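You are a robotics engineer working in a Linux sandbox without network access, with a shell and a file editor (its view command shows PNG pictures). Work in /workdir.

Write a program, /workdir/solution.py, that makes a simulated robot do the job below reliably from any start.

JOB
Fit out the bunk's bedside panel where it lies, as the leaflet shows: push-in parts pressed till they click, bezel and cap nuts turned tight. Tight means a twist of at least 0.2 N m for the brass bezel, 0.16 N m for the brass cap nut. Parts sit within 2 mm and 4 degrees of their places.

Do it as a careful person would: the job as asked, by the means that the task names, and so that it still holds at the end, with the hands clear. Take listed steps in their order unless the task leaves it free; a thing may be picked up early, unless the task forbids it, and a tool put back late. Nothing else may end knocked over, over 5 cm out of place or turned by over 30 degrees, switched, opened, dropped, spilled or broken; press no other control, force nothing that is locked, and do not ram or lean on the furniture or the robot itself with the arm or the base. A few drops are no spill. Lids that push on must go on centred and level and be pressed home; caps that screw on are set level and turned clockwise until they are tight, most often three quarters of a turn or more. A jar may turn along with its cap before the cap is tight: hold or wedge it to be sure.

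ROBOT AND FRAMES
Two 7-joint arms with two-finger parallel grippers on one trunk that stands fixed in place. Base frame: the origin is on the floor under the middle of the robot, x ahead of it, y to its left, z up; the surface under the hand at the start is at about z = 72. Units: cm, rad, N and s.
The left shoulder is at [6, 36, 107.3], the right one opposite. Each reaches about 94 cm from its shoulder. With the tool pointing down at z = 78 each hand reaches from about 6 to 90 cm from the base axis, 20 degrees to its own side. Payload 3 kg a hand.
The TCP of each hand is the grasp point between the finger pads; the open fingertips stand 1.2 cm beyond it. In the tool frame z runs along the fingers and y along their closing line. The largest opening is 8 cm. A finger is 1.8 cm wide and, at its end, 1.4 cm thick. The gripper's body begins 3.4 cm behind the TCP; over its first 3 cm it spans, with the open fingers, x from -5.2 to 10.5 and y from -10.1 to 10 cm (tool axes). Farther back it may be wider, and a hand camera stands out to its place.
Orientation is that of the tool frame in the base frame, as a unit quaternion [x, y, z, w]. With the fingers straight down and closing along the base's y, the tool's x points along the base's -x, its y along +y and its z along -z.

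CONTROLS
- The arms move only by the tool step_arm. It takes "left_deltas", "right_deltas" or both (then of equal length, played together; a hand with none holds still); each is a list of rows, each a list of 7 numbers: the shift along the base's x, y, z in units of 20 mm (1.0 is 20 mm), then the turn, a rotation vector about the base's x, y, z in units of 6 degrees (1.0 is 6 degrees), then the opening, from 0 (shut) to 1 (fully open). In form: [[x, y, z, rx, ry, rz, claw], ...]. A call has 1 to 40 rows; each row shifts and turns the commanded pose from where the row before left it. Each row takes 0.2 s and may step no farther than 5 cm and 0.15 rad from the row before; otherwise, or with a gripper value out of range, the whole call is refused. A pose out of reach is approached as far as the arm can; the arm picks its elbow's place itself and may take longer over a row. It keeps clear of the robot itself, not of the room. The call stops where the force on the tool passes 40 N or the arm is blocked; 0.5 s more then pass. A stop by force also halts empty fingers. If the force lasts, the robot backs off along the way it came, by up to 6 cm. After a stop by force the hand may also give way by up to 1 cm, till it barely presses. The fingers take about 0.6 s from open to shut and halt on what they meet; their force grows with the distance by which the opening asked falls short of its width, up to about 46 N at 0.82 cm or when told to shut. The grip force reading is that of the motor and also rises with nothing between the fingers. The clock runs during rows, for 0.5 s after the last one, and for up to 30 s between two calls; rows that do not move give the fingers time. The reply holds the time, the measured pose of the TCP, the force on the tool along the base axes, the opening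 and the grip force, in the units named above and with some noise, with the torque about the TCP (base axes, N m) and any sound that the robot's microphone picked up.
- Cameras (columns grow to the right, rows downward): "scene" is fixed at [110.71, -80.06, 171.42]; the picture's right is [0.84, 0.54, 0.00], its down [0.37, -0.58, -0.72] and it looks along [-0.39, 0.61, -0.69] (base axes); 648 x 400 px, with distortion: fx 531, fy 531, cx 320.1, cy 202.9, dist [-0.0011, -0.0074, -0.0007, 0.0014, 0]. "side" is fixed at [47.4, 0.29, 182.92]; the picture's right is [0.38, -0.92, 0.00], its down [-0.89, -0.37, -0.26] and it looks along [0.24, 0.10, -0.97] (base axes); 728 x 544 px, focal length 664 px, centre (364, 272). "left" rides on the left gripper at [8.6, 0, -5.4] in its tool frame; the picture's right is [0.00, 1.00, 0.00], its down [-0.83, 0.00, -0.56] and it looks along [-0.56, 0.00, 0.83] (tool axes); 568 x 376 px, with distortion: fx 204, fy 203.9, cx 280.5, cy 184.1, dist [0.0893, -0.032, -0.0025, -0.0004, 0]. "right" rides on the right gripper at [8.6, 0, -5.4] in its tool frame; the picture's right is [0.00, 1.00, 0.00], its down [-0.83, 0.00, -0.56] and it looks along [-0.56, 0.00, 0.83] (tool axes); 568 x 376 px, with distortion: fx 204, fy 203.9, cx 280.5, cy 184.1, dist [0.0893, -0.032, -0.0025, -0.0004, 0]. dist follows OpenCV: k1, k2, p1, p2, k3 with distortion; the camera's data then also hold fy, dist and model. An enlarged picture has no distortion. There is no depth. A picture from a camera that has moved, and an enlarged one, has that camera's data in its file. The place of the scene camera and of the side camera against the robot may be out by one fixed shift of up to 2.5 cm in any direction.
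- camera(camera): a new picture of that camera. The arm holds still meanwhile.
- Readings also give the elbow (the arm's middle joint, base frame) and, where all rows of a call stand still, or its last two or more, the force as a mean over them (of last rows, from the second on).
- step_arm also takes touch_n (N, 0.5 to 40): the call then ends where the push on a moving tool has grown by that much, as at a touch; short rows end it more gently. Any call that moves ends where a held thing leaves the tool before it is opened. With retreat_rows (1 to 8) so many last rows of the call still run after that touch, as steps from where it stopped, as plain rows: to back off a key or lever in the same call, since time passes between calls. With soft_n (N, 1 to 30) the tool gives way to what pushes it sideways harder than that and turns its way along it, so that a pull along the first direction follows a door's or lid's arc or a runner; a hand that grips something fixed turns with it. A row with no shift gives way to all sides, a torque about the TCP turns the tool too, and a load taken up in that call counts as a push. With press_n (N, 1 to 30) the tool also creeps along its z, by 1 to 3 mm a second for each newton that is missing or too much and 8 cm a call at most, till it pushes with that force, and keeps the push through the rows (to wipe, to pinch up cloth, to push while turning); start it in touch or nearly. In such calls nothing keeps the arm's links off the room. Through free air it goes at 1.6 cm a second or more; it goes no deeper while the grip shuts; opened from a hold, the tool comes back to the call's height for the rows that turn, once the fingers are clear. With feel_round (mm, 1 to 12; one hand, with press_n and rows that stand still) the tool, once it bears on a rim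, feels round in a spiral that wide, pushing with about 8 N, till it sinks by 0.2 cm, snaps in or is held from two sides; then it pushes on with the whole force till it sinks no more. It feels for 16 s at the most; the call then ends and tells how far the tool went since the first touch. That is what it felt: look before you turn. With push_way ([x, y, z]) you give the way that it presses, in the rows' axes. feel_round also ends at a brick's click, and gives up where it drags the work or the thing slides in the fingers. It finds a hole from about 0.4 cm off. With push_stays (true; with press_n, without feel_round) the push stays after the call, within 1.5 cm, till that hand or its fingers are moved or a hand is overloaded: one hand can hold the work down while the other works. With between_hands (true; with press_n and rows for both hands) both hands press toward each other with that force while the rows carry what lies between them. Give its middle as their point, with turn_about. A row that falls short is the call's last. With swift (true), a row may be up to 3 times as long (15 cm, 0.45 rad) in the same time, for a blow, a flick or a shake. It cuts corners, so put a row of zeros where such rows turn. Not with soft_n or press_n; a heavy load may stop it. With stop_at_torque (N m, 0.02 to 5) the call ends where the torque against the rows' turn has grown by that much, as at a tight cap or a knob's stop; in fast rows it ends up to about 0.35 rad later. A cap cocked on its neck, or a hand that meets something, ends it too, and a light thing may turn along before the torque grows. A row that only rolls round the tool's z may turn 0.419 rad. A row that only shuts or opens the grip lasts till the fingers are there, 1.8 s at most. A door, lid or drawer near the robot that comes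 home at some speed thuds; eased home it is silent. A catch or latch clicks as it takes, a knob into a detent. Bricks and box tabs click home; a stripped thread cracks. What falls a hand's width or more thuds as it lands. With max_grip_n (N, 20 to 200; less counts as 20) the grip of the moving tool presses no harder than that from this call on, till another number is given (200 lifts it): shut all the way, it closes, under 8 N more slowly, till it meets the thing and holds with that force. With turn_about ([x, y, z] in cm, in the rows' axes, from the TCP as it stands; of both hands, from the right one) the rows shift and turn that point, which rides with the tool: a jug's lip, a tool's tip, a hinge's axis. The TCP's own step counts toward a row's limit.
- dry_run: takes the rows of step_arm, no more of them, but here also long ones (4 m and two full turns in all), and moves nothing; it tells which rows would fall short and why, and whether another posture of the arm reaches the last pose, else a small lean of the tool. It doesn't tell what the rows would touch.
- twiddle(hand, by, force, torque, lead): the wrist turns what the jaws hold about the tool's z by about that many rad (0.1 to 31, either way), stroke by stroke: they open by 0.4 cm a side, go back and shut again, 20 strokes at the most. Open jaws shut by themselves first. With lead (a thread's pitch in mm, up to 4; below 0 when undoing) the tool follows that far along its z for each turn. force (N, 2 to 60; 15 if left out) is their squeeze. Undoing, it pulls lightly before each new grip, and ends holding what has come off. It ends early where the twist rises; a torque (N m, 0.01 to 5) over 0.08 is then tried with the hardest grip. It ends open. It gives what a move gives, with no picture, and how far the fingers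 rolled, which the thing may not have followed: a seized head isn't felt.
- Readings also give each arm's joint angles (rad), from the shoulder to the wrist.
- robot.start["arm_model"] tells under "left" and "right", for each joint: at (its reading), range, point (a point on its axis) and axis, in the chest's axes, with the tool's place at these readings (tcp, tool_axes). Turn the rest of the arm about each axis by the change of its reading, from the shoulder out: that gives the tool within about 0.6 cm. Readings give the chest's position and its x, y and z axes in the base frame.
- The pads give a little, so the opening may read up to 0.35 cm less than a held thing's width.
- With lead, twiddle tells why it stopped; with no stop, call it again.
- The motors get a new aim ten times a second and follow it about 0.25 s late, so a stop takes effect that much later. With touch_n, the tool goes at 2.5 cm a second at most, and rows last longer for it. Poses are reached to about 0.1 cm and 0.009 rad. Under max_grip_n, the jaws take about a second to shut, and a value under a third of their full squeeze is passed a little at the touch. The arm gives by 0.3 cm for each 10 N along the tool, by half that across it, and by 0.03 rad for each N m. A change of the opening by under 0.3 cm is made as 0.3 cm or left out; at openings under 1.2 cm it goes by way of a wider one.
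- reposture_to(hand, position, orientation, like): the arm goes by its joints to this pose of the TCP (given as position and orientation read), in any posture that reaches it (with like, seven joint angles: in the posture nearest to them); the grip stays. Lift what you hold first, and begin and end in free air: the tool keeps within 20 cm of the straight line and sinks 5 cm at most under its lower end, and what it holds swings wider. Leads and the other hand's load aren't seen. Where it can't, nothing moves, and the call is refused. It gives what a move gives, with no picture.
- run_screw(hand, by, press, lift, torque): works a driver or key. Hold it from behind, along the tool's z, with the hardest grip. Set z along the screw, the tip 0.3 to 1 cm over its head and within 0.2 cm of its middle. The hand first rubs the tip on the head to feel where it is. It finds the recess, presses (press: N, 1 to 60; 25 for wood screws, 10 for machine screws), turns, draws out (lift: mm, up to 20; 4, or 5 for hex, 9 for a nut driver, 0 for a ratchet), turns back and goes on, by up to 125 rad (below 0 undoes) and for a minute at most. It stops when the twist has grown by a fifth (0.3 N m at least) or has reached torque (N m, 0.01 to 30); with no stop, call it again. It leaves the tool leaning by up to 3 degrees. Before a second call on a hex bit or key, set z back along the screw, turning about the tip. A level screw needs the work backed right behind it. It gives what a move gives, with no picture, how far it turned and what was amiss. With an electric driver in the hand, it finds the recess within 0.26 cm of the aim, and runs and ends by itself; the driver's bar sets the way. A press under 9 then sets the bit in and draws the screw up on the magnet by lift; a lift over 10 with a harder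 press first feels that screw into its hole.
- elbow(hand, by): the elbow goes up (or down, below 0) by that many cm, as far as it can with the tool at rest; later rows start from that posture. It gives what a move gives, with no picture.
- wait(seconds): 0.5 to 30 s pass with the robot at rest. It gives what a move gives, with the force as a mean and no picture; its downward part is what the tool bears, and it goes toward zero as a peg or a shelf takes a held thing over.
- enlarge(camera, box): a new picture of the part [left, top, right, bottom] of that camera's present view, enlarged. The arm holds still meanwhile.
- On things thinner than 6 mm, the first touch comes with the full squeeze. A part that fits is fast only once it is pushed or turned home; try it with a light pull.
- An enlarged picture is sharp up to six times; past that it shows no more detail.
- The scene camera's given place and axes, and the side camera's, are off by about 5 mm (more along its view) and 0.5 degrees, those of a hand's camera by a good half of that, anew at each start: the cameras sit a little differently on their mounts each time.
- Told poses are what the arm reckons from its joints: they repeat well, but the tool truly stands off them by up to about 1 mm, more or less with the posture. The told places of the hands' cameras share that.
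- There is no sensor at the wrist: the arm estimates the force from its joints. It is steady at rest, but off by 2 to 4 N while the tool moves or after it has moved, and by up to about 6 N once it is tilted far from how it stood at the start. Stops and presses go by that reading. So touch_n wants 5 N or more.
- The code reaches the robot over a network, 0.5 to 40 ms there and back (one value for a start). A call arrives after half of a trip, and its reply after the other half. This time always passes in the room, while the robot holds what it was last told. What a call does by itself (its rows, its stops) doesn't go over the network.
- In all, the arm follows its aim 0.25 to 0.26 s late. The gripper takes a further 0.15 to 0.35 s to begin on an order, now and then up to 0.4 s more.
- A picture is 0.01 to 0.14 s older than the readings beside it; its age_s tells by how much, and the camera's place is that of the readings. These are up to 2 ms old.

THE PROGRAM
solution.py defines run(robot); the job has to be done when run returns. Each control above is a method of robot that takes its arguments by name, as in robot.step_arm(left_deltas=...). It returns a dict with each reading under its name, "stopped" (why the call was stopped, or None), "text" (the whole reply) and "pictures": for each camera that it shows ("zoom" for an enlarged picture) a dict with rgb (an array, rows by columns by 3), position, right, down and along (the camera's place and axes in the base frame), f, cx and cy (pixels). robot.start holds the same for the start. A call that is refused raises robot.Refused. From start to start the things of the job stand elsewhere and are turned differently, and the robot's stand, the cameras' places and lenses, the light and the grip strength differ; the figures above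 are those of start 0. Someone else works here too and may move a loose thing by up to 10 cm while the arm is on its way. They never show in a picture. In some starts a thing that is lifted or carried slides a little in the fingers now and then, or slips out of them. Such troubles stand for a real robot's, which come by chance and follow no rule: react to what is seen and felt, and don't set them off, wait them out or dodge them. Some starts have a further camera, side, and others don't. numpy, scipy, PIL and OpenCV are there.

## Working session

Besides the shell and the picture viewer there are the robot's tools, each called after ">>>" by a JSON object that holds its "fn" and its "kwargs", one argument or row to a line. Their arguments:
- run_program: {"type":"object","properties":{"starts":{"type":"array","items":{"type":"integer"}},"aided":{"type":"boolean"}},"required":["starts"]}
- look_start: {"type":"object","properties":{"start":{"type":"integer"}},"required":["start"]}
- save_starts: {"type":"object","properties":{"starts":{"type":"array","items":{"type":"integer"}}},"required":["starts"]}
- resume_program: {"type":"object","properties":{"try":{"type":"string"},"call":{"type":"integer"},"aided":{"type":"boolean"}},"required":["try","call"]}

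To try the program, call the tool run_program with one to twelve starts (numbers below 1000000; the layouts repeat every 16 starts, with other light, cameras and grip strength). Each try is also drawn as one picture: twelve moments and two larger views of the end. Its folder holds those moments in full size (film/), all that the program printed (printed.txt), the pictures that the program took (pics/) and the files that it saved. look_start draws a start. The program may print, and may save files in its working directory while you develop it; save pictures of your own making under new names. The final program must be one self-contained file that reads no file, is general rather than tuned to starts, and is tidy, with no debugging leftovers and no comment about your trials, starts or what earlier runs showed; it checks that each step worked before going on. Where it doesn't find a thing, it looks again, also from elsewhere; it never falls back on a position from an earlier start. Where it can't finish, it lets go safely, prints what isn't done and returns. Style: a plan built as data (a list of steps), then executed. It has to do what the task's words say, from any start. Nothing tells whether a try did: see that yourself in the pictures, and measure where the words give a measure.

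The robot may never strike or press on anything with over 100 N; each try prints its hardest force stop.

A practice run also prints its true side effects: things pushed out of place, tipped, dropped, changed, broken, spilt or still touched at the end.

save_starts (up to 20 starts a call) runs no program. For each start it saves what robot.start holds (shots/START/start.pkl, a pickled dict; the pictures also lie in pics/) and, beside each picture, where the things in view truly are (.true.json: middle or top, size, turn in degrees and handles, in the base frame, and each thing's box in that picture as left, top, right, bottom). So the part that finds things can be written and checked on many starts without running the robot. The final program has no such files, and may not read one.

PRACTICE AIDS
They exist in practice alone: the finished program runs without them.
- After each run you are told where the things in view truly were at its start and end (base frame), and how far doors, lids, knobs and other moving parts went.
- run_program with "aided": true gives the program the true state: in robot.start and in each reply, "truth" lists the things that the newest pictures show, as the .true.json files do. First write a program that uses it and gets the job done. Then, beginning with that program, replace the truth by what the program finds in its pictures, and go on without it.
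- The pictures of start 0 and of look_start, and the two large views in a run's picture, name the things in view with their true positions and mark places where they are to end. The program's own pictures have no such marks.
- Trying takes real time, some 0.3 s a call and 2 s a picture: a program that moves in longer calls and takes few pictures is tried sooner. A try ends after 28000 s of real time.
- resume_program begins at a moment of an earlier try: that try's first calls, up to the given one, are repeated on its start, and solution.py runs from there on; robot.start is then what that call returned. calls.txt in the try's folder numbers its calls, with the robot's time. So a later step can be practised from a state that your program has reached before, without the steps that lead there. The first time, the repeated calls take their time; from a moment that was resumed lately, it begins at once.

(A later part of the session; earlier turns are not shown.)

```bash
cd /workdir; cat src/g_bench.py src/h_hands.py src/i_fitting.py
```

```text
# ------------------------------------------------- going about and looking

# Where a hand looks from: x, y towards its own side, z, its yaw towards its own side, and its tilt.
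OVERVIEW = [(70, 45, 100, 0, -15), (70, 20, 100, 0, -15)]
LOOKOUTS = OVERVIEW + [(68, -2, 98, 0, -15), (74, 35, 93, -90, -15), (74, 8, 93, -90, -15), (60, 60, 96, 0, -15),
                       (58, 30, 92, 0, -15), (58, 2, 92, 0, -15), (72, 20, 95, 90, -20)]


class Bench:
    """The two arms and what they know of the things before them."""

    def __init__(self, robot):
        readings = dict(robot.start)
        self.arms = [Arm(robot, readings, name) for name in ("left", "right")]
        self.world = World()

    def travel(self, arm, goal, opening=None):
        """Goes up, over and down to a pose, once the other arm is out of the way."""
        for other in self.arms:
            if other is not arm and not other.parked:
                self.park(other)
        self.cross(arm, goal, opening)

    def cross(self, arm, goal, opening=None):
        start = arm.pose
        level = Heights(self.world, [arm.held]).cruise(arm, arm.way(start, goal, 1.5))
        up, over = (raised(T, max(level - T[2, 3], 0)) for T in (start, goal))
        for stop, gap in ((up, None), (over, opening), (goal, opening)):
            if norm(stop[:3, 3] - arm.pose[:3, 3]) > 0.15 or stop is over:
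                self.reach(arm, stop, gap)

    @staticmethod
    def reach(arm, goal, opening=None):
        """Moves straight to a pose in free air and makes sure that it got there."""
        for _ in range(2):
            reply = arm.go(goal, opening, stride=3.0 if arm.held else 4.0)
            off = inv(goal) @ arm.pose
            if reply["stopped"]:
                raise Trouble(f"the {arm.name} arm was stopped: {reply['stopped']}")
            if norm(off[:3, 3]) < 0.5 and norm(rotvec(off[:3, :3])) < 0.05:
                return
        raise Trouble(f"the {arm.name} arm fell short of a pose")

    def park(self, arm):
        self.cross(arm, pointing((45, 52 * arm.side, 100), -30 * arm.side), None if arm.held else OPEN)
        arm.parked = True

    def look_from(self, arm, lookout):
        x, y, z, yaw, tilt = lookout
        self.travel(arm, pointing((x, y * arm.side, z), yaw * arm.side, tilt), OPEN)
        return arm.wide()

    def survey(self):
        """Finds the panel, gauges the cameras on it, and finds everything else."""
        world, views = self.world, []
        for arm in self.arms:
            views += [self.look_from(arm, lookout) for lookout in OVERVIEW]
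            table = grid(spread(55, 90, 1), arm.side * spread(10, 60, 1), [world.table_z])
            seen = views[-2].project(table[views[-2].sees(table, [])])
            arm.table_rgb = np.median(sample(views[-2].levels[0], seen[None])[0], 0)
        inner = views[1::2]
        world.set_panel(self.find_fixture(inner, world.panel, PANEL_HEIGHT, (64, 80), (-28, 28), 30))
        gauged = {arm: self.gauge_camera(arm, [view for view in views if view.arm is arm]) for arm in self.arms[::-1]}
        twist = sum(twist for twist, _ in gauged.values()) / 2
        world.set_panel(world.panel.pose @ motion(twist))
        views = [view for _, own in gauged.values() for view in own]
        y = world.panel.pose[1, 3]
        for body, xs, ys, most in ((world.leaflet, (86, 106), (y - 14, y + 14), 27),
                                   (world.rack, (64, 90), (y + 24, y + 44), 15),
                                   (world.block, (64, 90), (y - 44, y - 22), 15)):
            body.pose = self.find_fixture(views, body, 0, xs, ys, most)
        for name, slot in RACK_SLOTS.items():
            world.loose(name)[0].pose = world.rack.pose @ slot
        for arm in self.arms:
            for lookout in OVERVIEW[::-1]:
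                self.take_stock(self.look_from(arm, lookout), steepest=50)

    def find_fixture(self, views, body, z, xs, ys, most_yaw):
        """Searches a region of the table for a large thing, by its colour and then by its edges."""
        world, spot = self.world, np.array([np.mean(xs), np.mean(ys), self.world.table_z])
        views = sorted(views, key=lambda view: norm(view.project(spot) - view.centre))[:4]
        scans = [Scan(view, world) for view in views]
        found = body.at(find_large(scans, body, world.table_z + z, xs, ys, (-most_yaw, most_yaw)))
        return settle_lying(views, found, world.bodies(), 0.5, 2.0, 0.02, 0.02).move @ found.pose

    def gauge_camera(self, arm, views):
        """Fits a camera's mount to views of the panel from all round; gives the panel's correction and the views."""
        panel = self.world.panel
        spot = panel.pose[:3, 3] - 2 * X - arm.shoulder
        spot = arm.shoulder + spot * min(1, 72 / norm(spot[:2]))
        for yaw, tilt, height in ((70, 15, 17), (0, -15, 21), (-60, 10, 15), (-125, -10, 19)):
            yaw = heading(spot - arm.shoulder) + arm.side * yaw
            self.travel(arm, pointing((*spot[:2], panel.pose[2, 3] + height), yaw, tilt), OPEN)
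            views = [*views, arm.wide()]
        seen = panel.at(panel.pose)
        for _ in range(2):
            sigma = np.r_[twist_spread(0.5, (0.02, 0.02, 1)), twist_spread(0.25, 0.3)]
            fit = Fitter(views, [seen], [], seen.pose, sigma).best()
            seen.pose, arm.mount = fit.move @ seen.pose, arm.mount @ motion(fit.twist[6:])
        if fit.quality < 0.5:
            raise Trouble("the panel was not found")
        change = inv(panel.pose) @ seen.pose
        return np.r_[change[:3, 3], rotvec(change[:3, :3])], views

    def take_stock(self, view, steepest=70):
        """Forgets the parts that a wide view shows to be gone, and looks closely at what it cannot explain."""
        world, arm = self.world, view.arm
        scan = Scan(view, world)
        for part in world.loose():
            if part.pose is not None and part is not arm.held and scan.shows(part) is False:
                part.forget()
        tried = []
        while missing := [part for part in world.loose() if part.pose is None]:
            blobs = [blob for blob in Scan(view, world).blobs({part.colour for part in missing})
                     if angle_between(blob.middle - view.eye, -Z) < steepest
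                     and all(hue != blob.hue or norm(blob.middle - spot) > 1.5 for hue, spot in tried)]
            if not blobs:
                break
            tried.append((blobs[0].hue, blobs[0].middle))
            close = Scan(arm.zoom(blobs[0].behind, 1.5), world)
            blob = min((blob for blob in close.blobs({part.colour for part in missing}) if blob.hue == blobs[0].hue),
                       key=lambda blob: norm(blob.middle - blobs[0].middle) - np.sqrt(blob.area), default=None)
            match = blob and identify(close, blob, {part.name for part in world.loose()})
            for part in [part for part in missing if match and match.good and part.name == match.name][:1]:
                part.pose = match.pose

    def find(self, name):
        """A loose part of that name; the table is searched if none is known."""
        for arm, lookout in [(None, None), *((arm, at) for at in LOOKOUTS for arm in self.arms)]:
            if arm:
                self.take_stock(self.look_from(arm, lookout))
            known = [part for part in self.world.loose(name) if part.pose is not None]
            if known:
                return known
        raise Trouble(f"the {name} is nowhere to be seen")


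# ---------------------------------------------------- taking up and carrying

class Hands(Bench):
    """Takes parts up, brings them over their places and lets them go."""

    def sight(self, arm, part, shift, degrees):
        """Corrects the pose of a lying part from close by, and makes sure that it lies the way it was thought to."""
        view = arm.zoom(apply(part.pose, part.shape.corners), 2 * shift + 0.4)
        others = self.world.bodies([part])
        fit = settle_lying([view], part, others, shift, degrees)
        part.pose = fit.move @ part.pose
        if fit.quality < 0.35 or Scan(view, self.world, [part]).shows(part) is False:
            raise Trouble(f"the {part.name} is not where it was")
        if part.kind.mistakes:
            middle = pose(part.shape.middle)
            poses = [part.pose @ middle @ pose(R=R) @ inv(middle) for R in part.kind.mistakes]
            fits = [settle_lying([view], part.at(T), others, 0.06, 0.5) for T in poses]
            part.doubts += np.array([other.evidence - fit.evidence for other in fits]) / view.scale(part.middle)
            if part.doubts.max() > 1.0:
                likelier = part.doubts.argmax()
                part.pose, part.doubts = fits[likelier].move @ poses[likelier], 0.0
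                return False
        return True

    def pick(self, part, move):
        """Takes a part up; gives False if it turns out to lie another way."""
        arm = move.arm
        self.travel(arm, raised(part.pose @ move.grasp, 7), OPEN)
        if not self.sight(arm, part, 0.25, 3.0):
            return False
        tool = part.pose @ move.grasp
        above = min(depth_below(part, tool, move.gap), 4.5)
        self.reach(arm, raised(tool, above + 0.7), move.gap)
        if not self.sight(arm, part, 0.08, 1.0):
            return False
        tool = part.pose @ move.grasp
        self.reach(arm, raised(tool, above + 0.3))
        part.failures.append(tool)
        arm.go(tool, stride=0.8, touch_n=10)
        if norm(arm.pose[:3, 3] - tool[:3, 3]) > 0.15:
            arm.go(tool, touch_n=10)
        off = apply(inv(tool), arm.pose[:3, 3])
        if norm(off) > 0.3:
            raise Trouble(f"the fingers met something beside the {part.name}")
        arm.stay(4, 0.0)
        if not -0.5 < arm.opening - move.width < 0.3:
            raise Trouble(f"the {part.name} was not gripped")
        arm.held, arm.grip = part, shifted(inv(move.grasp), off * [-1, 0, -1])
        self.reach(arm, raised(arm.pose, 2.5))
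        part.failures.pop()
        return True

    def check_grip(self, arm, view):
        """Corrects the pose of the held part in the hand, in which it may have slid."""
        part, others = arm.held, self.world.bodies([arm.held])
        firm, slid = (Fitter([view], [part], others, arm.pose @ pose(0.5 * Z), twist_spread(*sigma)).best()
                      for sigma in (((0.08, 0.04, 0.06), (0.4, 0.6, 0.4)), ((0.3, 0.04, 0.3), (0.5, 7, 0.5))))
        fit = slid if slid.evidence > firm.evidence + 0.15 * firm.length else firm
        if fit.quality < 0.3:
            raise Trouble(f"the {part.name} does not sit in the fingers as it should")
        part.pose = fit.move @ part.pose
        arm.grip = inv(arm.pose) @ part.pose

    def check_place(self, view, host, spot, doubt, since=np.eye(4)):
        """The motion that takes a host, with the parts fitted to it, to where a view shows it near a spot."""
        world = self.world
        hosts = [host] + [part for part in world.parts if part.fitted and host is world.panel]
        sigma = twist_spread((doubt, doubt, 0.01), (0.02, 0.02, 0.3))
        seen = [body.at(since @ body.pose) for body in hosts]
        return Fitter([view], seen, world.bodies(hosts), pose(spot), sigma).best().move @ since

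    def line_up(self, arm, move):
        """Brings the held part just over its hole, by pictures that show both; gives the part's goal."""
        part, place, correction = arm.held, move.place, np.eye(4)
        self.travel(arm, raised(move.goal, place.travel + 2.5) @ inv(arm.grip))
        for height, doubt in ((0.6, 0.15), (0.3, 0.06)):
            corners = [apply(T, part.shape.corners) for T in (part.pose, raised(move.goal, place.travel - 1))]
            view = arm.zoom(np.vstack(corners), 0.7)
            self.check_grip(arm, view)
            correction = self.check_place(view, place.host, move.goal[:3, 3], doubt, correction)
            self.reach(arm, raised(correction @ move.goal, place.travel + height) @ inv(arm.grip))
        return correction @ move.goal

    def let_go(self, arm, gap):
        """Opens the fingers and draws them off straight up."""
        part, arm.held = arm.held, None
        arm.stay(3, gap)
        self.reach(arm, raised(arm.pose, depth_below(part, arm.pose, gap) + 1.2))

    def put_down(self, arm, move):
        """Sets the held part on a level surface."""
        part = arm.held
        self.travel(arm, raised(move.goal, 1.5) @ inv(arm.grip))
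        if not move.rough:
            self.check_grip(arm, arm.zoom(apply(part.pose, part.shape.corners), 0.9))
        tool = move.goal @ inv(arm.grip)
        self.reach(arm, raised(tool, 0.7))
        arm.go(raised(tool, -0.2), stride=0.3, touch_n=7)
        if arm.pose[2, 3] > tool[2, 3] + 0.15:
            arm.go(raised(tool, -0.1), stride=0.3, touch_n=7)
        part.pose = shifted(move.goal, (part.middle - apply(move.goal, part.shape.middle)) * [1, 1, 0])
        arm.grip = inv(arm.pose) @ part.pose
        self.let_go(arm, move.gap)


def depth_below(part, tool, gap):
    """How far the fingertips reach down past the top of a part."""
    return max(apply(part.pose, part.shape.hull)[:, 2].max() - finger_points(tool[None], 0, gap)[0, :, 2].min(), 0)


# ------------------------------------------------------------------ fitting

STRAIGHT_DOWN = {"push_way": [0, 0, -1], "soft_n": 3}


def clicked(reply):
    return any("snap" in line or "click" in line for line in reply["text"].split("\n") if line.startswith("heard"))


class Assembly(Hands):
    """Puts parts into their seats."""

    def enter(self, arm, move):
        """Lowers the held part into its hole with a light touch; gives the room that the hand has at the end."""
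        place, part = move.place, arm.held
        for _ in range(3):
            tool = self.line_up(arm, move) @ inv(arm.grip)
            (room,), _ = Heights(self.world, [part]).room(arm, tool[None], move.width, move.width)
            if place.travel + room < place.hold - 0.25:
                raise Trouble(f"the {part.name} cannot be put in with this grip")

            def inside():
                return arm.pose[2, 3] - tool[2, 3] < place.travel - 0.8 * place.hold

            arm.go(raised(tool, max(-room - 0.1, 0)), stride=0.4, touch_n=8)
            if not inside():
                arm.stay(8, press_n=8, **STRAIGHT_DOWN)
            if not inside():
                arm.stay(4, press_n=10, feel_round=3, push_way=[0, 0, -1])
            if inside():
                return room
            self.ease(arm)
            self.reach(arm, raised(arm.pose, 2))
        raise Trouble(f"the {part.name} did not go into its hole")

    @staticmethod
    def ease(arm):
        """Takes the push off, so that the arm does not spring when it lets go."""
        return arm.stay(6, press_n=3, **STRAIGHT_DOWN)

    def push(self, arm):
        """Presses straight down until a click is heard, and eases off again."""
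        home = False
        for force, rows in ((20, 9), (30, 6)):
            home = home or clicked(arm.stay(rows, press_n=force, **STRAIGHT_DOWN))
        if not home:
            home = clicked(arm.go(raised(arm.pose, -0.45), stride=0.15, rest=3))
        return clicked(self.ease(arm)) or home

    def press_home(self, part, step):
        """Presses a part that stands in its hole with the fingertips."""
        height, opening = step.press
        top, options = apply(self.world.panel.pose @ step.seat, (0, 0, height)), []
        heights = Heights(self.world, [part])
        for arm, yaw, tilt in itertools.product(self.arms, range(0, 360, 30 if part.kind.round else 180), (0, 12, -12)):
            tool = pointing(top + 1.2 * Z, heading(part.pose[:3, 0]) + yaw, tilt)
            (room,), (crowding,) = heights.room(arm, tool[None], opening, opening)
            cost = arm.posture(tool).cost + crowding + 0.2 * abs(tilt) + 20 * max(-room, 0) + 0.5 * arm.parked
            options.append((cost, arm, tool))
        _, arm, tool = min(options, key=lambda option: option[0])
        self.travel(arm, raised(tool, step.travel + 0.7), opening)
        arm.go(tool, stride=0.4, touch_n=8)
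        home = self.push(arm)
        self.reach(arm, raised(tool, step.travel + 1.5))
        return home

    def screw(self, arm, step):
        arm.stay(5, press_n=5, **STRAIGHT_DOWN)
        for _ in range(3):
            reply = arm.call("twiddle", hand=arm.name, by=31, force=20, torque=1.5 * step.torque, lead=step.pitch)
            if "rose to the torque" in reply["text"]:
                return True
        return False

    def fit(self, arm, move):
        """Puts the held part into its seat and makes it fast."""
        part, step = arm.held, move.place.step
        room = self.enter(arm, move)
        if step.how == "screw":
            home = self.screw(arm, step)
        elif step.how == "lay":
            arm.stay(8, press_n=8, **STRAIGHT_DOWN)
            home = self.ease(arm) and True
        else:
            home = room > -0.3 and self.push(arm)
        self.let_go(arm, move.gap)
        part.pose = move.goal
        home = home or step.press and self.press_home(part, step)
        part.fitted = True
        return home

    def next_move(self, step):
        """The part for a step and the move to make with it."""
        options = [(Planner(self.world, self.arms, part, step).plan(), part) for part in self.find(step.part)]
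        options = [(move, part) for move, part in options if move]
        if not options:
            raise Trouble(f"there is no way to grip the {step.part}")
        return min(options, key=lambda option: option[0].cost)

    def carry(self, part, move):
        """Makes one move; gives whether the part is home after it."""
        if not self.pick(part, move):
            return False
        if move.place.step:
            self.fit(move.arm, move)
            return True
        if move.place.host:
            self.enter(move.arm, move)
            move.arm.stay(6, press_n=4, **STRAIGHT_DOWN)
            self.let_go(move.arm, move.gap)
            part.pose = move.goal
        else:
            self.put_down(move.arm, move)
        return False

    def make_room(self, steps):
        """Moves aside the parts of later steps that could not be gripped once the first of these steps is done."""
        world = self.world
        coming = [Body(step.part, KINDS[step.part].shape, "", world.panel.pose @ step.seat) for step in steps]
        for part in world.loose():
            n = [step.part for step in steps].index(part.name)
            if n and part.pose is not None and norm(part.middle - coming[0].middle) < 28:
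                before, after = (Planner(world, self.arms, part, steps[n], coming[:k]) for k in (0, 1))
                if not after.can_grip() and before.can_grip():
                    move = Planner(world, self.arms, part, steps[n], coming[:n]).plan(aside=True)
                    if move:
                        return move, part
        return None

    def recover(self, part, move):
        """Gets the hand free after a trouble, and looks at the part anew."""
        arm = move.arm
        if arm.held and abs(arm.opening - move.width) < 0.6:
            self.reach(arm, raised(arm.pose, 3))
            somewhere = Planner(self.world, self.arms, part, PLAN[self.world.parts.index(part)]).somewhere(move, inv(arm.grip))
            self.put_down(arm, somewhere)
        arm.held = None
        arm.stay(3, max(arm.asked, move.gap))
        self.reach(arm, raised(arm.pose, 8))
        part.forget()
        arm.stay(2, OPEN)
        self.take_stock(arm.wide())

    def complete(self, steps):
        """Does the first of these steps."""
        for _ in range(12):
            move, part = self.make_room(steps) or self.next_move(steps[0])
            try:
                if self.carry(part, move):
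                    return
            except Trouble:
                self.recover(part, move)
        raise Trouble(f"the {steps[0].part} could not be fitted")
```

```bash
cd /workdir; cat dev/hooks.py dev/r_x1.py dev/r_survey.py dev/lg.sh dev/show.py dev/t_plan.py
```

```text
# ===== DEV HOOKS =====
import pickle as _pickle, time as _time, os as _os, traceback as _tb
from PIL import Image as _Image
np.set_printoptions(precision=2, suppress=True, linewidth=200)
DEV = dict(n=0, calls=0, bench=None, tag='', verbose=True)
_print = print
_logf = open('log.txt', 'w', buffering=1)
def log(*a): _print(*a, file=_logf)
def print(*a): _print(*a); log(*a)
def _f(T): return f"{T[:3,3]} y{swing_and_yaw(T)[1]:.1f} t{-np.degrees(np.arcsin(np.clip(T[2,0],-1,1))):.1f} r{np.degrees(np.arcsin(np.clip(T[2,1],-1,1))):.1f}"
_call = Arm.call
def _logged(self, control, **k):
    r = _call(self, control, **k); DEV['calls'] += 1
    opts = {a: b for a, b in k.items() if not a.endswith('deltas')}
    rows = len(k.get(self.name + '_deltas', []))
    extra = [l.replace("the commanded pose now lies on the row's line, as far along as the tool got","").replace("the force on the tool changed by as much as was asked","TOUCH") for l in r["text"].split("\n") if not l.split(":")[0].strip().startswith(("left_", "right_", "chest", "clock", "left joints", "right joints", "stops so far"))]
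    log(f"   #{DEV['calls']} {r['clock']:.0f}s {self.name[0]} {control[:4]}{rows} {opts or ''} -> {_f(self.pose)} w{self.opening:.2f} F{self.read('contact_force')} M{self.read('wrist_torque')}", '|'.join(extra)[:420])
    return r
Arm.call = _logged
_picture = Arm.picture
def _saved(self, box):
    v = _picture(self, box); DEV['n'] += 1; DEV['calls'] += 1; v.number = DEV['n']
    name = f"v{DEV['n']:03d}"
    _Image.fromarray(v.rgb).save(name + '.png')
    w = DEV['bench'].world
    _pickle.dump(dict(arm=self.name, focal=v.focal, centre=v.centre, tool=v.tool, opening=self.opening, mount=self.mount, table_rgb=self.table_rgb,
                      held=w.parts.index(self.held) if self.held else None, grip=self.grip, table_z=w.table_z, tag=DEV['tag'],
                      fixtures={k: getattr(w, k).pose for k in ('panel', 'jig', 'rack', 'block', 'leaflet')},
                      parts=[(p.pose, p.fitted) for p in w.parts], truth=self.readings.get('truth')), open(name + '.pkl', 'wb'))
    log(f"   #{DEV['calls']} {name} {self.name[0]} zoom{v.focal/204:.1f} {DEV['tag']}")
    return v
Arm.picture = _saved
_best = Fitter.best
def _best_logged(self):
    f = _best(self)
    if DEV['verbose']: log(f"      fit {[b.name for b in self.bodies][:2]} views{[getattr(v,'number',0) for v in self.views]} shift{f.twist[:3]} turn{np.degrees(f.twist[3:6])} q{f.quality:.2f} len{f.length:.0f}", f.twist[6:9] if len(f.twist) > 6 else '')
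    return f
Fitter.best = _best_logged
_identify = identify
def identify(scan, blob, names):
    DEV['verbose'] = False; t = _time.process_time()
    m = _identify(scan, blob, names); DEV['verbose'] = True
    log(f"      identify {list(HUES)[blob.hue]} {blob.area:.0f} at{blob.middle}:", m and f"{m.name} {apply(m.pose, KINDS[m.name].shape.middle)} up{m.pose[2,:3]} x{heading(m.pose[:3,0]):.0f} z{heading(m.pose[:3,2]):.0f} score{m.score:.1f} cover{m.cover:.2f} q{m.quality:.2f} sight{m.in_sight:.2f} good={m.good}", f"{_time.process_time()-t:.1f}s")
    return m
_init = Bench.__init__
def _init_logged(self, robot):
    _init(self, robot); DEV['bench'] = self
Bench.__init__ = _init_logged
def dump_state(bench, name):
    w = bench.world
    _pickle.dump(dict(calls=DEV['calls'], n=DEV['n'], table_z=w.table_z, fixtures={k: getattr(w, k).pose for k in ('panel', 'jig', 'rack', 'block', 'leaflet')},
        parts=[(p.pose, p.fitted) for p in w.parts], readings={k: v for k, v in bench.arms[0].readings.items() if k != 'pictures'},
        arms=[{k: getattr(a, k) for k in ('lens', 'told_offset', 'mount', 'table_rgb', 'asked', 'parked', 'shoulder', 'name', 'side')} for a in bench.arms]), open(name + '.state', 'wb'))
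    log('STATE', name, 'after call', DEV['calls'])
def load_state(cls, robot, path):
    d = _pickle.load(open(path, 'rb')); b = cls.__new__(cls); b.world = w = World(); b.arms = []; w.table_z = d['table_z']
    DEV.update(calls=d['calls'], n=d['n'], bench=b)
    for k, T in d['fixtures'].items(): getattr(w, k).pose = T
    for p, (T, f) in zip(w.parts, d['parts']): p.pose, p.fitted = T, f
    for a in d['arms']:
        arm = Arm.__new__(Arm); arm.__dict__.update(a, robot=robot, readings=d['readings'], held=None, grip=None); b.arms.append(arm)
    return b
def list_parts(w):
    for k in ('panel', 'rack', 'block', 'leaflet'): T = getattr(w, k).pose; log('  ', k, T[:3, 3], round(float(heading(T[:3, 0])), 1))
    for p in w.parts: log('  ', p.name, None if p.pose is None else f"{p.middle} up{p.pose[2,:3]} x{heading(p.pose[:3,0]):.0f} z{heading(p.pose[:3,2]):.0f}")
def describe(m,p):
    return f"{m.arm.name[0]} g{m.grasp[:3,3]} w{m.width:.2f} | {_f(p.pose@m.grasp)} -> {'SEAT' if m.place.step else 'block' if m.place.host else 'put'} {_f(m.goal@m.grasp)} cost {m.cost:.1f}{' ROUGH' if m.rough else ''}"
def do_steps(b, first, last=18, look=True):
    for n in range(first, last):
        log('=== STEP', n, PLAN[n].part)
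        b.complete(PLAN[n:])
        if look:
            arm=[a for a in b.arms if not a.parked][0]; seat=b.world.panel.pose@PLAN[n].seat
            b.reach(arm,raised(arm.pose,3),OPEN); DEV['tag']='after'; arm.zoom(apply(seat,KINDS[PLAN[n].part].shape.corners),2); DEV['tag']=''
        dump_state(b, f's{n+1}')
def _wrap(cls, name, before=None, after=None):
    f = getattr(cls, name)
    def g(self, *a, **k):
        if before: before(self, *a, **k)
        try: r = f(self, *a, **k)
        except Trouble as t:
            if not getattr(t, 'seen', False): log('TROUBLE in', name, ':', t); t.seen = True
            raise
        if after: after(self, r, *a, **k)
        return r
    setattr(cls, name, g)
def _inpanel(self, part):
    T = inv(self.world.panel.pose) @ part.pose
    return f"{T[:3,3]} tilt{angle_between(T[:3,2],Z):.1f}"
_wrap(Assembly, 'carry', before=lambda s, part, move: log('MOVE', part.name, describe(move, part)))
_wrap(Assembly, 'sight', after=lambda s, r, arm, part, *a: part.kind.mistakes and log('      doubts', part.doubts))
_wrap(Assembly, 'enter', after=lambda s, r, arm, move: log('      entered', _inpanel(s, arm.held), 'room', r))
_wrap(Assembly, 'let_go', before=lambda s, arm, gap: log('      let go at', _inpanel(s, arm.held)))
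_wrap(Assembly, 'fit', after=lambda s, r, *a: log('FITTED', r))
_wrap(Assembly, 'recover', before=lambda s, *a: log('RECOVER'))
def truth(b, *names):
    r = b.arms[0].robot.camera(camera='scene'); DEV['calls'] += 1
    log('   TRUE', '; '.join(f"{t['name']} {t['centre']} yaw{t['yaw']} tilt{t['tilt']} z{t['foot_top_z']}" for t in r.get('truth', []) if any(n in t['name'] for n in names)), [l for l in r['text'].split('\n') if 'heard' in l] or '')
    return r
def run(robot):
    b = load_state(Assembly, robot, '/workdir/runs/009_start0/two.state'); w=b.world
    w.rack.pose=placed(78.9,38.48,72.02)
    for name, slot in RACK_SLOTS.items(): w.loose(name)[0].pose = w.rack.pose @ slot
    do_steps(b,2)
def run(robot):
    b = Bench(robot); t=_time.process_time()
    b.survey(); list_parts(b.world); dump_state(b, 'survey'); print('cpu',_time.process_time()-t)
#!/bin/bash
# compact log of a run: lg.sh run [from-pattern]
grep -v "step[0-9]*  ->.*\] $" /workdir/runs/$1*/log.txt | sed "s/ M\[[^]]*\]//; s/'push_way': \[0, 0, -1\]//; s/  */ /g" | cut -c1-${2:-330}
"""python show.py run cols n n n ... : saved views with the believed world drawn in"""
from lib import *
ims=[]
for a in sys.argv[3:]:
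    run,n=(a.split(':') if ':' in a else (sys.argv[1],a)); raw=n.endswith('r'); n=int(n.rstrip('r'))
    v,w=load_view(run,n); ims.append(overlay(v,[] if raw else w.bodies()))
sheet(ims,'/tmp/a.png',int(sys.argv[2]))
from lib import *
def true_world(s):
    w=World(); yc=YC[s]
    w.set_panel(placed(72,yc,75.15)); w.rack.pose=placed(78.25,yc+32,72); w.block.pose=placed(80,yc-29.5,72)
    w.leaflet.pose=placed(96,yc,72)
    T=truth_of(s)
    for p in w.parts:
        t=[t for t in T if t['name']==p.name]
        if t: p.pose=true_pose(t[0]); T.remove(t[0])
    return w
def arms_of(s):
    D=start_of(s); rb=SimpleNamespace(start=D); rd=dict(D); return [Arm(rb,rd,h) for h in ('left','right')]
def describe(m,p):
    a=p.pose@m.grasp; b=m.goal@m.grasp
    f=lambda T:f"{np.round(T[:3,3],1)} yaw{swing_and_yaw(T)[1]:.0f} tilt{-np.degrees(np.arcsin(T[2,0])):.0f} slack{m.arm.posture(T).slack:.2f}"
    return f"{m.arm.name[0]} g{np.round(m.grasp[:3,3],2)} w{m.width:.2f} | {f(a)} -> {'SEAT' if m.place.step else 'block' if m.place.host else 'put'} {f(b)} cost {m.cost:.1f}{' ROUGH' if m.rough else ''}"
if __name__=='__main__':
  for k,v in KINDS.items():
    t=time.time(); g=grasps_of(v)
    if len(sys.argv)<3: print(k,len(g.tools),np.round(np.percentile(g.costs,[0,50,100]),1),np.unique(np.round(g.widths,1)),round(time.time()-t,1))
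  rnd=np.random.default_rng(1)
  for s in map(int,sys.argv[1:]):
    w=true_world(s); arms=arms_of(s); print('START',s)
    for p in w.parts:
        if p.name=='peg':
            for _ in range(200):
                T=placed(rnd.uniform(56,88),YC[s]-rnd.uniform(22,45),72,rnd.uniform(0,360))@p.kind.rests[0]; H=Heights(w)
                if H.over(H.roomy,apply(T,p.shape.hull)).min()>-0.02 and norm(T[:2,3]-[6,-36])<84: p.pose=T; break
    ghost=lambda st:Body('',KINDS[st.part].shape,'',w.panel.pose@st.seat)
    for n,(p,st) in enumerate(zip(w.parts,PLAN)):
        if p.pose is None: print('no pose',p.name); continue
        for j in range(n+1,18):
            q=w.parts[j]
            if n>=8 and q.pose is not None and not Planner(w,arms,q,PLAN[j],[ghost(st)]).can_grip() and Planner(w,arms,q,PLAN[j]).can_grip():
                m=Planner(w,arms,q,PLAN[j],[ghost(x) for x in PLAN[n:j]]).plan(aside=True)
                print('  ASIDE',q.name,describe(m,q) if m else None)
                if m: q.pose=m.goal
        for i in range(5):
            t=time.time(); m=Planner(w,arms,p,st).plan()
            if m is None: print('  NO PLAN',p.name,p.pose[:3,3]); break
            print(' ',p.name[-12:].ljust(12),describe(m,p),f'{time.time()-t:.1f}s'); p.pose=m.goal
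            if m.place.step: break
        p.pose=w.panel.pose@st.seat; p.fitted=True
```

View /workdir/start0/pics/000_side.png

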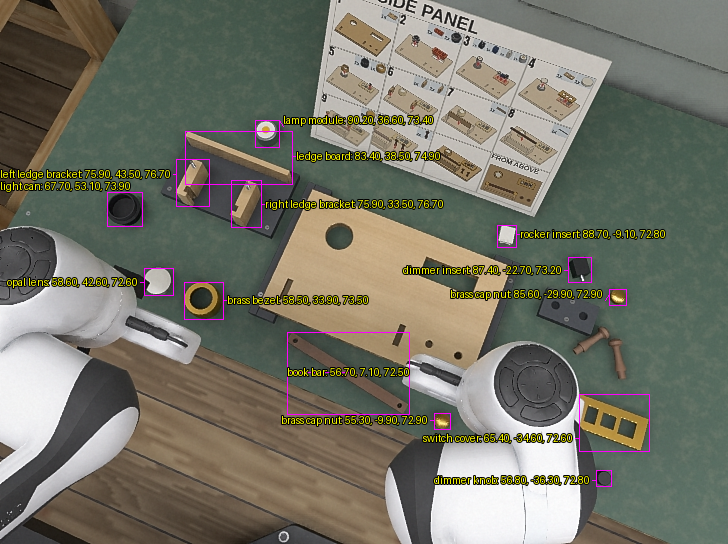

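```bash
cd /workdir; ls runs/013_start0 | grep -v "^v[0-9]" | head -40; ls runs/013_start0/film; cat dev/lib.py; cat dev/r_x2.py
```

```text
calls.txt
film
film.png
log.txt
pics
printed.txt
s10.state
s11.state
s12.state
s13.state
s14.state
s15.state
s16.state
s17.state
s18.state
s3.state
s4.state
s5.state
s6.state
s7.state
s8.state
s9.state
solution.py
00_174s.png
01_208s.png
02_269s.png
03_330s.png
04_398s.png
05_466s.png
06_576s.png
07_732s.png
08_855s.png
09_1038s.png
10_1290s.png
11_1456s.png
"""development helpers: load the modules into one namespace, load saved pictures"""
import glob, pickle, json, sys, time
from types import SimpleNamespace
from PIL import Image
for _f in sorted(glob.glob('/workdir/src/*.py')):
    exec(compile(open(_f).read(), _f, 'exec'), globals())
np.set_printoptions(precision=3, suppress=True, linewidth=170)
YC=[6.5,16.5,6.5,-8.5,6.5,-8.5,-13.5,6.5,1.5,-8.5,-3.5,-3.5,-3.5,-3.5,-3.5,1.5]
def start_of(s): return pickle.load(open(f'/workdir/shots/{s}/start.pkl','rb'))
def fake_arms(s):
    D=start_of(s); out={}
    for h in ('left','right'):
        out[h]=SimpleNamespace(name=h,mount=MOUNT.copy(),opening=8,told_offset=D[h+'_position']-(camera_pose(D['pictures'][h])@inv(MOUNT))[:3,3],white=np.ones(3))
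    return out
def old_view(f,arms):
    d=pickle.load(open(f+'.pkl','rb')); d['rgb']=np.array(Image.open(f+'.png').convert('RGB')); a=arms[d['cam']]; a.opening=d[d['cam']+'_w']
    v=View(d,a); v.name=f.split('/')[-1]; return v
def truth_of(s):
    out=[]
    for c in ('scene','side','left','right'):
        try: T=json.load(open(f'/workdir/shots/{s}/pics/000_{c}.true.json'))['things']
        except FileNotFoundError: continue
        for t in T:
            if not any(u['name']==t['name'] and u['centre']==t['centre'] for u in out): out.append(t)
    return out
def true_pose(t):
    k=KINDS[t['name']]; R=turn(Z,t['yaw'])@(turn(Y,-90) if t['tilt']>45 else np.eye(3))
    z=t['foot_top_z'][0]-(k.shape.hull@R.T)[:,2].min()
    return pose([*(np.array(t['centre'])-R@k.shape.middle)[:2],z],R)
def overlay(view,bodies,others=(),scale=1,text=''):
    im=cv2.resize((255*(view.rgb/255.)**0.75).astype(np.uint8),None,fx=scale,fy=scale)
    for b in bodies:
        e=Edges(view,[b],[o for o in [*others,*bodies] if o is not b])
        if not len(e.points): continue
        uv,n,_=e.project(inv(view.camera)); off,cl=view.seek(uv,n,1.5)
        for u,o,c in zip(uv,off,cl): cv2.circle(im,tuple(np.round((u+.5)*scale-.5).astype(int)),1 if view.scale(b.middle)*scale>20 else 0,(0,255,0) if c>.3 and abs(o)<1.3 else (255,0,0),-1)
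    cv2.putText(im,text or getattr(view,'name',''),(3,12),0,0.42,(255,255,0)); return im
def sheet(ims,out,cols=3):
    h,w=ims[0].shape[:2]; ims=[cv2.resize(i,(w,h)) for i in ims]; cols=min(cols,len(ims))
    while len(ims)%cols: ims.append(ims[0]*0)
    Image.fromarray(np.vstack([np.hstack(ims[i:i+cols]) for i in range(0,len(ims),cols)])).save(out)
def load_view(run,n,mount=None):
    """a saved view of a run, with the world as the program believed it then"""
    f=glob.glob(f'/workdir/runs/{run}*/v{n:03d}.pkl')[0]; d=pickle.load(open(f,'rb'))
    arm=SimpleNamespace(name=d['arm'],mount=d['mount'] if mount is None else mount,opening=d['opening'],told_offset=np.zeros(3),table_rgb=d['table_rgb'],grip=d['grip'])
    cam=d['tool']@MOUNT
    v=View(dict(rgb=np.array(Image.open(f[:-4]+'.png').convert('RGB')),f=d['focal'],cx=d['centre'][0]+.5,cy=d['centre'][1],position=cam[:3,3],right=cam[:3,0],down=cam[:3,1],along=cam[:3,2]),arm)
    v.name=f"{run} v{n} {d['tag']}"; v.d=d; w=World(); w.table_z=d['table_z']
    for k,T in d['fixtures'].items(): getattr(w,k).pose=T
    for p,(T,fit) in zip(w.parts,d['parts']): p.pose,p.fitted=T,fit
    v.held=None if d['held'] is None else w.parts[d['held']]
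    if v.held: v.held.pose=v.tool@d['grip']
    return v,w
def run(robot):
    b = load_state(Assembly, robot, '/workdir/runs/019_start0/s10.state'); arm=b.arms[0]
    seat=apply(b.world.panel.pose@PLAN[9].seat,(0,0,0)); at=lambda z,yaw=-45: pointing(seat+z*Z,yaw)
    class Done(Exception): pass
    def c(r):
        if 'snap' in r['text']: raise Done
    try:
        log('VARIANT grip, press, turn'); b.reach(arm,at(2.4)); arm.stay(5,0)
        for f in (15,30): c(arm.stay(9,press_n=f,**STRAIGHT_DOWN))
        truth(b,'can','bezel')
        c(arm.call('step_arm',left_deltas=[[0,0,0,0,0,-1,0]]*10,press_n=30,push_way=[0,0,-1],stop_at_torque=0.4)); truth(b,'can','bezel')
        c(b.ease(arm)); arm.stay(4,7)
        log('VARIANT fingertips on bezel'); b.reach(arm,at(6)); arm.stay(4,4.4); arm.go(at(4.5),stride=0.3,touch_n=6)
        for f in (15,30): c(arm.stay(9,press_n=f,**STRAIGHT_DOWN))
        c(b.ease(arm)); truth(b,'can','bezel')
        log('VARIANT fingertips on lens'); b.reach(arm,at(6)); arm.stay(4,0); arm.go(at(3.6),stride=0.3,touch_n=6)
        for f in (15,30): c(arm.stay(9,press_n=f,**STRAIGHT_DOWN))
        c(b.ease(arm))
    except Done: log('SNAPPED')
    truth(b,'can','bezel')
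```

```bash
cd /workdir; grep -h "heard" runs/0*/log.txt | sed 's/.*\] //' | sed 's/[0-9.]\+/N/g' | sort | uniq -c | sort -rn | head -30; echo; grep -h "twid" runs/013_start0/log.txt | cut -c1-700; echo; sed -n '/STEP 16/,$p' runs/013_start0/log.txt | grep -v "step[0-9]*  ->.*\] $" | cut -c1-330 | tail -42
```

```text
     19 heard: snap
      5 heard: pop
      2 heard: snap|fingers rolled: N|strokes: N
      2 heard: pop|fingers rolled: N|strokes: N|stopped: it has come off its thread and is still held
      1 heard: pop|stopped in row N (left hand): TOUCH; 

   #402 631s l twid0 {'hand': 'left', 'by': 31, 'force': 20, 'torque': 0.30000000000000004, 'lead': 2.0} -> [76.96 16.95 77.81] y-86.1 t0.2 r0.3 w5.60 F[-2.9  1.5  2.3] M[-0.15 -0.26 -0.03] heard: pop|fingers rolled: 0.716|strokes: 1|stopped: it has come off its thread and is still held
   #403 694s l twid0 {'hand': 'left', 'by': 31, 'force': 20, 'torque': 0.30000000000000004, 'lead': 2.0} -> [76.89 16.99 77.51] y173.3 t0.6 r0.3 w7.10 F[-2.3  1.4  2.8] M[-0.26 -0.19 -0.14] heard: snap|fingers rolled: 17.453|strokes: 7
   #404 720s l twid0 {'hand': 'left', 'by': 31, 'force': 20, 'torque': 0.30000000000000004, 'lead': 2.0} -> [76.94 17.04 77.41] y-65.4 t0.1 r-0.2 w7.10 F[-0.7 -0.9  2.6] M[ 0.19 -0.09 -0.13] fingers rolled: 1.937|strokes: 3|stopped: the twist at the wrist rose to the torque asked for
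   #543 974s l twid0 {'hand': 'left', 'by': 31, 'force': 20, 'torque': 0.24, 'lead': 1.0} -> [67.14 21.44 83.17] y168.3 t-0.2 r-0.7 w3.80 F[-3.1 -0.9  0.5] M[ 0.02 -0.29 -0.16] fingers rolled: 18.5|strokes: 7
   #544 1038s l twid0 {'hand': 'left', 'by': 31, 'force': 20, 'torque': 0.24, 'lead': 1.0} -> [67.16 21.49 82.83] y167.8 t-0.1 r-0.8 w3.77 F[-2.2  2.1  1.6] M[-0.48 -0.27 -0.02] fingers rolled: 15.708|strokes: 6
   #545 1069s l twid0 {'hand': 'left', 'by': 31, 'force': 20, 'torque': 0.24, 'lead': 1.0} -> [67.2  21.6  82.75] y-32.6 t-0.8 r0.7 w2.42 F[-0.6  2.9  2. ] M[-0.5   0.01 -0.07] stopped: the force on the tool passed its limit at 40 N (the readings are from after the stop); the commanded pose is now the measured one|fingers rolled: 3.211|strokes: 3
   #567 1161s r twid0 {'hand': 'right', 'by': 31, 'force': 20, 'torque': 0.24, 'lead': 1.0} -> [67.23  1.62 83.36] y-85.1 t-0.4 r0.4 w3.77 F[-0.4  0.9 -2. ] M[ 0.05 -0.06  0.1 ] fingers rolled: 17.453|strokes: 7
   #568 1224s r twid0 {'hand': 'right', 'by': 31, 'force': 20, 'torque': 0.24, 'lead': 1.0} -> [67.21  1.55 83.1 ] y-85.5 t-0.1 r0.5 w3.77 F[-0.3  2.4 -1.3] M[-0.1  -0.12  0.07] fingers rolled: 15.708|strokes: 6
   #569 1262s r twid0 {'hand': 'right', 'by': 31, 'force': 20, 'torque': 0.24, 'lead': 1.0} -> [67.23  1.6  82.96] y32.3 t0.4 r0.1 w3.70 F[0.7 3.3 0.4] M[-0.22 -0.01  0.05] fingers rolled: 4.922|strokes: 4|stopped: the twist at the wrist rose to the torque asked for

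   #651 v164 r zoom4.4 
      fit ['peg'] views[164] shift[-0.58  0.1   0.05] turn[-0.06  0.   -0.6 ] q0.69 len1293 
   #653 v165 r zoom5.2 
      fit ['peg'] views[165] shift[ 0.01 -0.03  0.04] turn[ 0.21 -0.    0.01] q0.66 len1615 
   #655 1394s r step4 {'touch_n': 10} -> [ 65.37 -25.35  73.98] y89.4 t27.1 r-0.0 w3.20 F[-0.1  3.4 -0.3] M[-0.12 -0.12  0.09] 
   #661 v166 r zoom4.7 
      fit ['peg'] views[166] shift[ 0.   -0.   -0.04] turn[ 0.    0.02 -0.  ] q0.57 len1032 
      fit ['peg'] views[166] shift[ 0.01 -0.   -0.05] turn[-0.   -0.04 -0.01] q0.57 len1045 
      fit ['peg block'] views[166] shift[ 0.04  0.06 -0.  ] turn[-0.  0.  0.] q0.77 len108 
   #663 v167 r zoom4.6 
      fit ['peg'] views[167] shift[-0.01 -0.02 -0.01] turn[0.01 0.02 0.  ] q0.56 len1024 
      fit ['peg'] views[167] shift[-0.01 -0.02 -0.01] turn[0.02 0.07 0.01] q0.56 len1025 
      fit ['peg block'] views[167] shift[-0.01  0.03 -0.  ] turn[-0.    0.    0.01] q0.79 len125 
   #665 1409s r step6 {'touch_n': 8} -> [ 79.6  -24.69  78.68] y119.2 t-59.9 r0.2 w2.05 F[2.9 2.4 0.6] M[-0.07  0.01 -0.3 ] 
      entered [  8.   -31.83  -2.76] tilt0.2 room 2.2188008837322
   #666 1411s r step6 {'press_n': 4, 'push_way': [0, 0, -1], 'soft_n': 3} -> [ 79.57 -24.69  78.59] y119.2 t-60.0 r0.0 w2.05 F[3.7 1.7 4.4] M[ 0.02 -0.01 -0.28] 
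      let go at [  7.98 -31.83  -2.85] tilt0.0
MOVE peg r g[-0.   0.   6.3] w2.20 | [ 79.91 -25.35  78.73] y44.3 t-0.0 r-0.0 -> SEAT [65.76 -8.48 80.08] y-45.0 t-0.0 r0.0 cost 6.2
   #671 v168 r zoom4.9 
      fit ['peg'] views[168] shift[0.17 0.03 0.01] turn[ 0.    0.15 -0.  ] q0.71 len1166 
   #673 v169 r zoom3.8 
      fit ['peg'] views[169] shift[ 0.02 -0.03  0.01] turn[-0.01  0.05  0.  ] q0.76 len1215 
   #675 1423s r step4 {'touch_n': 10} -> [ 80.11 -25.36  78.67] y44.0 t-0.4 r0.5 w3.17 F[-1.5  1.8  0.2] M[-0.09 -0.16  0.11] 
   #680 v170 r zoom2.4 
      fit ['peg'] views[170] shift[ 0.01 -0.    0.02] turn[ 0.1  -0.16  0.  ] q0.75 len854 
      fit ['peg'] views[170] shift[-0.01 -0.    0.03] turn[ 0.12 -0.34  0.  ] q0.75 len852 
      fit ['panel', 'mounting frame'] views[170] shift[0.01 0.06 0.  ] turn[-0.    0.   -0.21] q0.71 len1649 
   #682 v171 r zoom2.6 
      fit ['peg'] views[171] shift[ 0.02  0.   -0.01] turn[ 0.04 -0.15  0.  ] q0.75 len927 
      fit ['peg'] views[171] shift[ 0.04  0.   -0.03] turn[ 0.04 -0.33  0.  ] q0.76 len928 
      fit ['panel', 'mounting frame'] views[171] shift[ 0.01 -0.    0.  ] turn[-0.    0.   -0.01] q0.70 len1423 
   #684 1434s r step6 {'touch_n': 8} -> [65.83 -8.41 81.1 ] y-45.3 t-0.4 r-0.0 w2.00 F[ 2.5  1.7 -0.4] M[-0.16  0.09  0.16] stopped in row 4 (right hand): TOUCH; 
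   #685 1436s r step8 {'press_n': 8, 'push_way': [0, 0, -1], 'soft_n': 3} -> [65.84 -8.4  80.83] y-45.3 t-0.3 r0.0 w2.00 F[-0.2  1.4  7.9] M[-0.32  0.16  0.1 ] 
   #686 1446s r step4 {'press_n': 10, 'feel_round': 3, 'push_way': [0, 0, -1]} -> [65.54 -8.81 80.4 ] y-45.4 t0.7 r2.2 w2.00 F[1.5 1.9 0. ] M[-0.07 -0.06  0.04] the right tool went since the first touch: [-0.3, -0.39, -0.4]|stopped in row 4 (right hand): it sank and bears again, or is held from two sides; the commanded pose is n
      entered [ -6.2  -15.24  -1.  ] tilt2.3 room 2.8467041021184656
   #687 1448s r step9 {'press_n': 20, 'push_way': [0, 0, -1], 'soft_n': 3} -> [65.64 -8.73 80.36] y-45.4 t0.9 r2.4 w2.00 F[-1.7  1.3 19.3] M[-0.22 -0.2   0.08] 
   #688 1450s r step6 {'press_n': 30, 'push_way': [0, 0, -1], 'soft_n': 3} -> [65.73 -8.65 79.95] y-45.3 t0.5 r2.3 w2.00 F[-1.3  1.8 27.9] M[-0.18  0.05  0.1 ] heard: snap
   #689 1452s r step6 {'press_n': 3, 'push_way': [0, 0, -1], 'soft_n': 3} -> [65.65 -8.7  79.96] y-45.2 t0.0 r2.6 w2.00 F[2.3 1.9 2.5] M[-0.04  0.09  0.12] 
      let go at [ -6.11 -15.04  -1.44] tilt2.5
FITTED True
   #693 v172 r zoom3.3 after
STATE s18 after call 693
```

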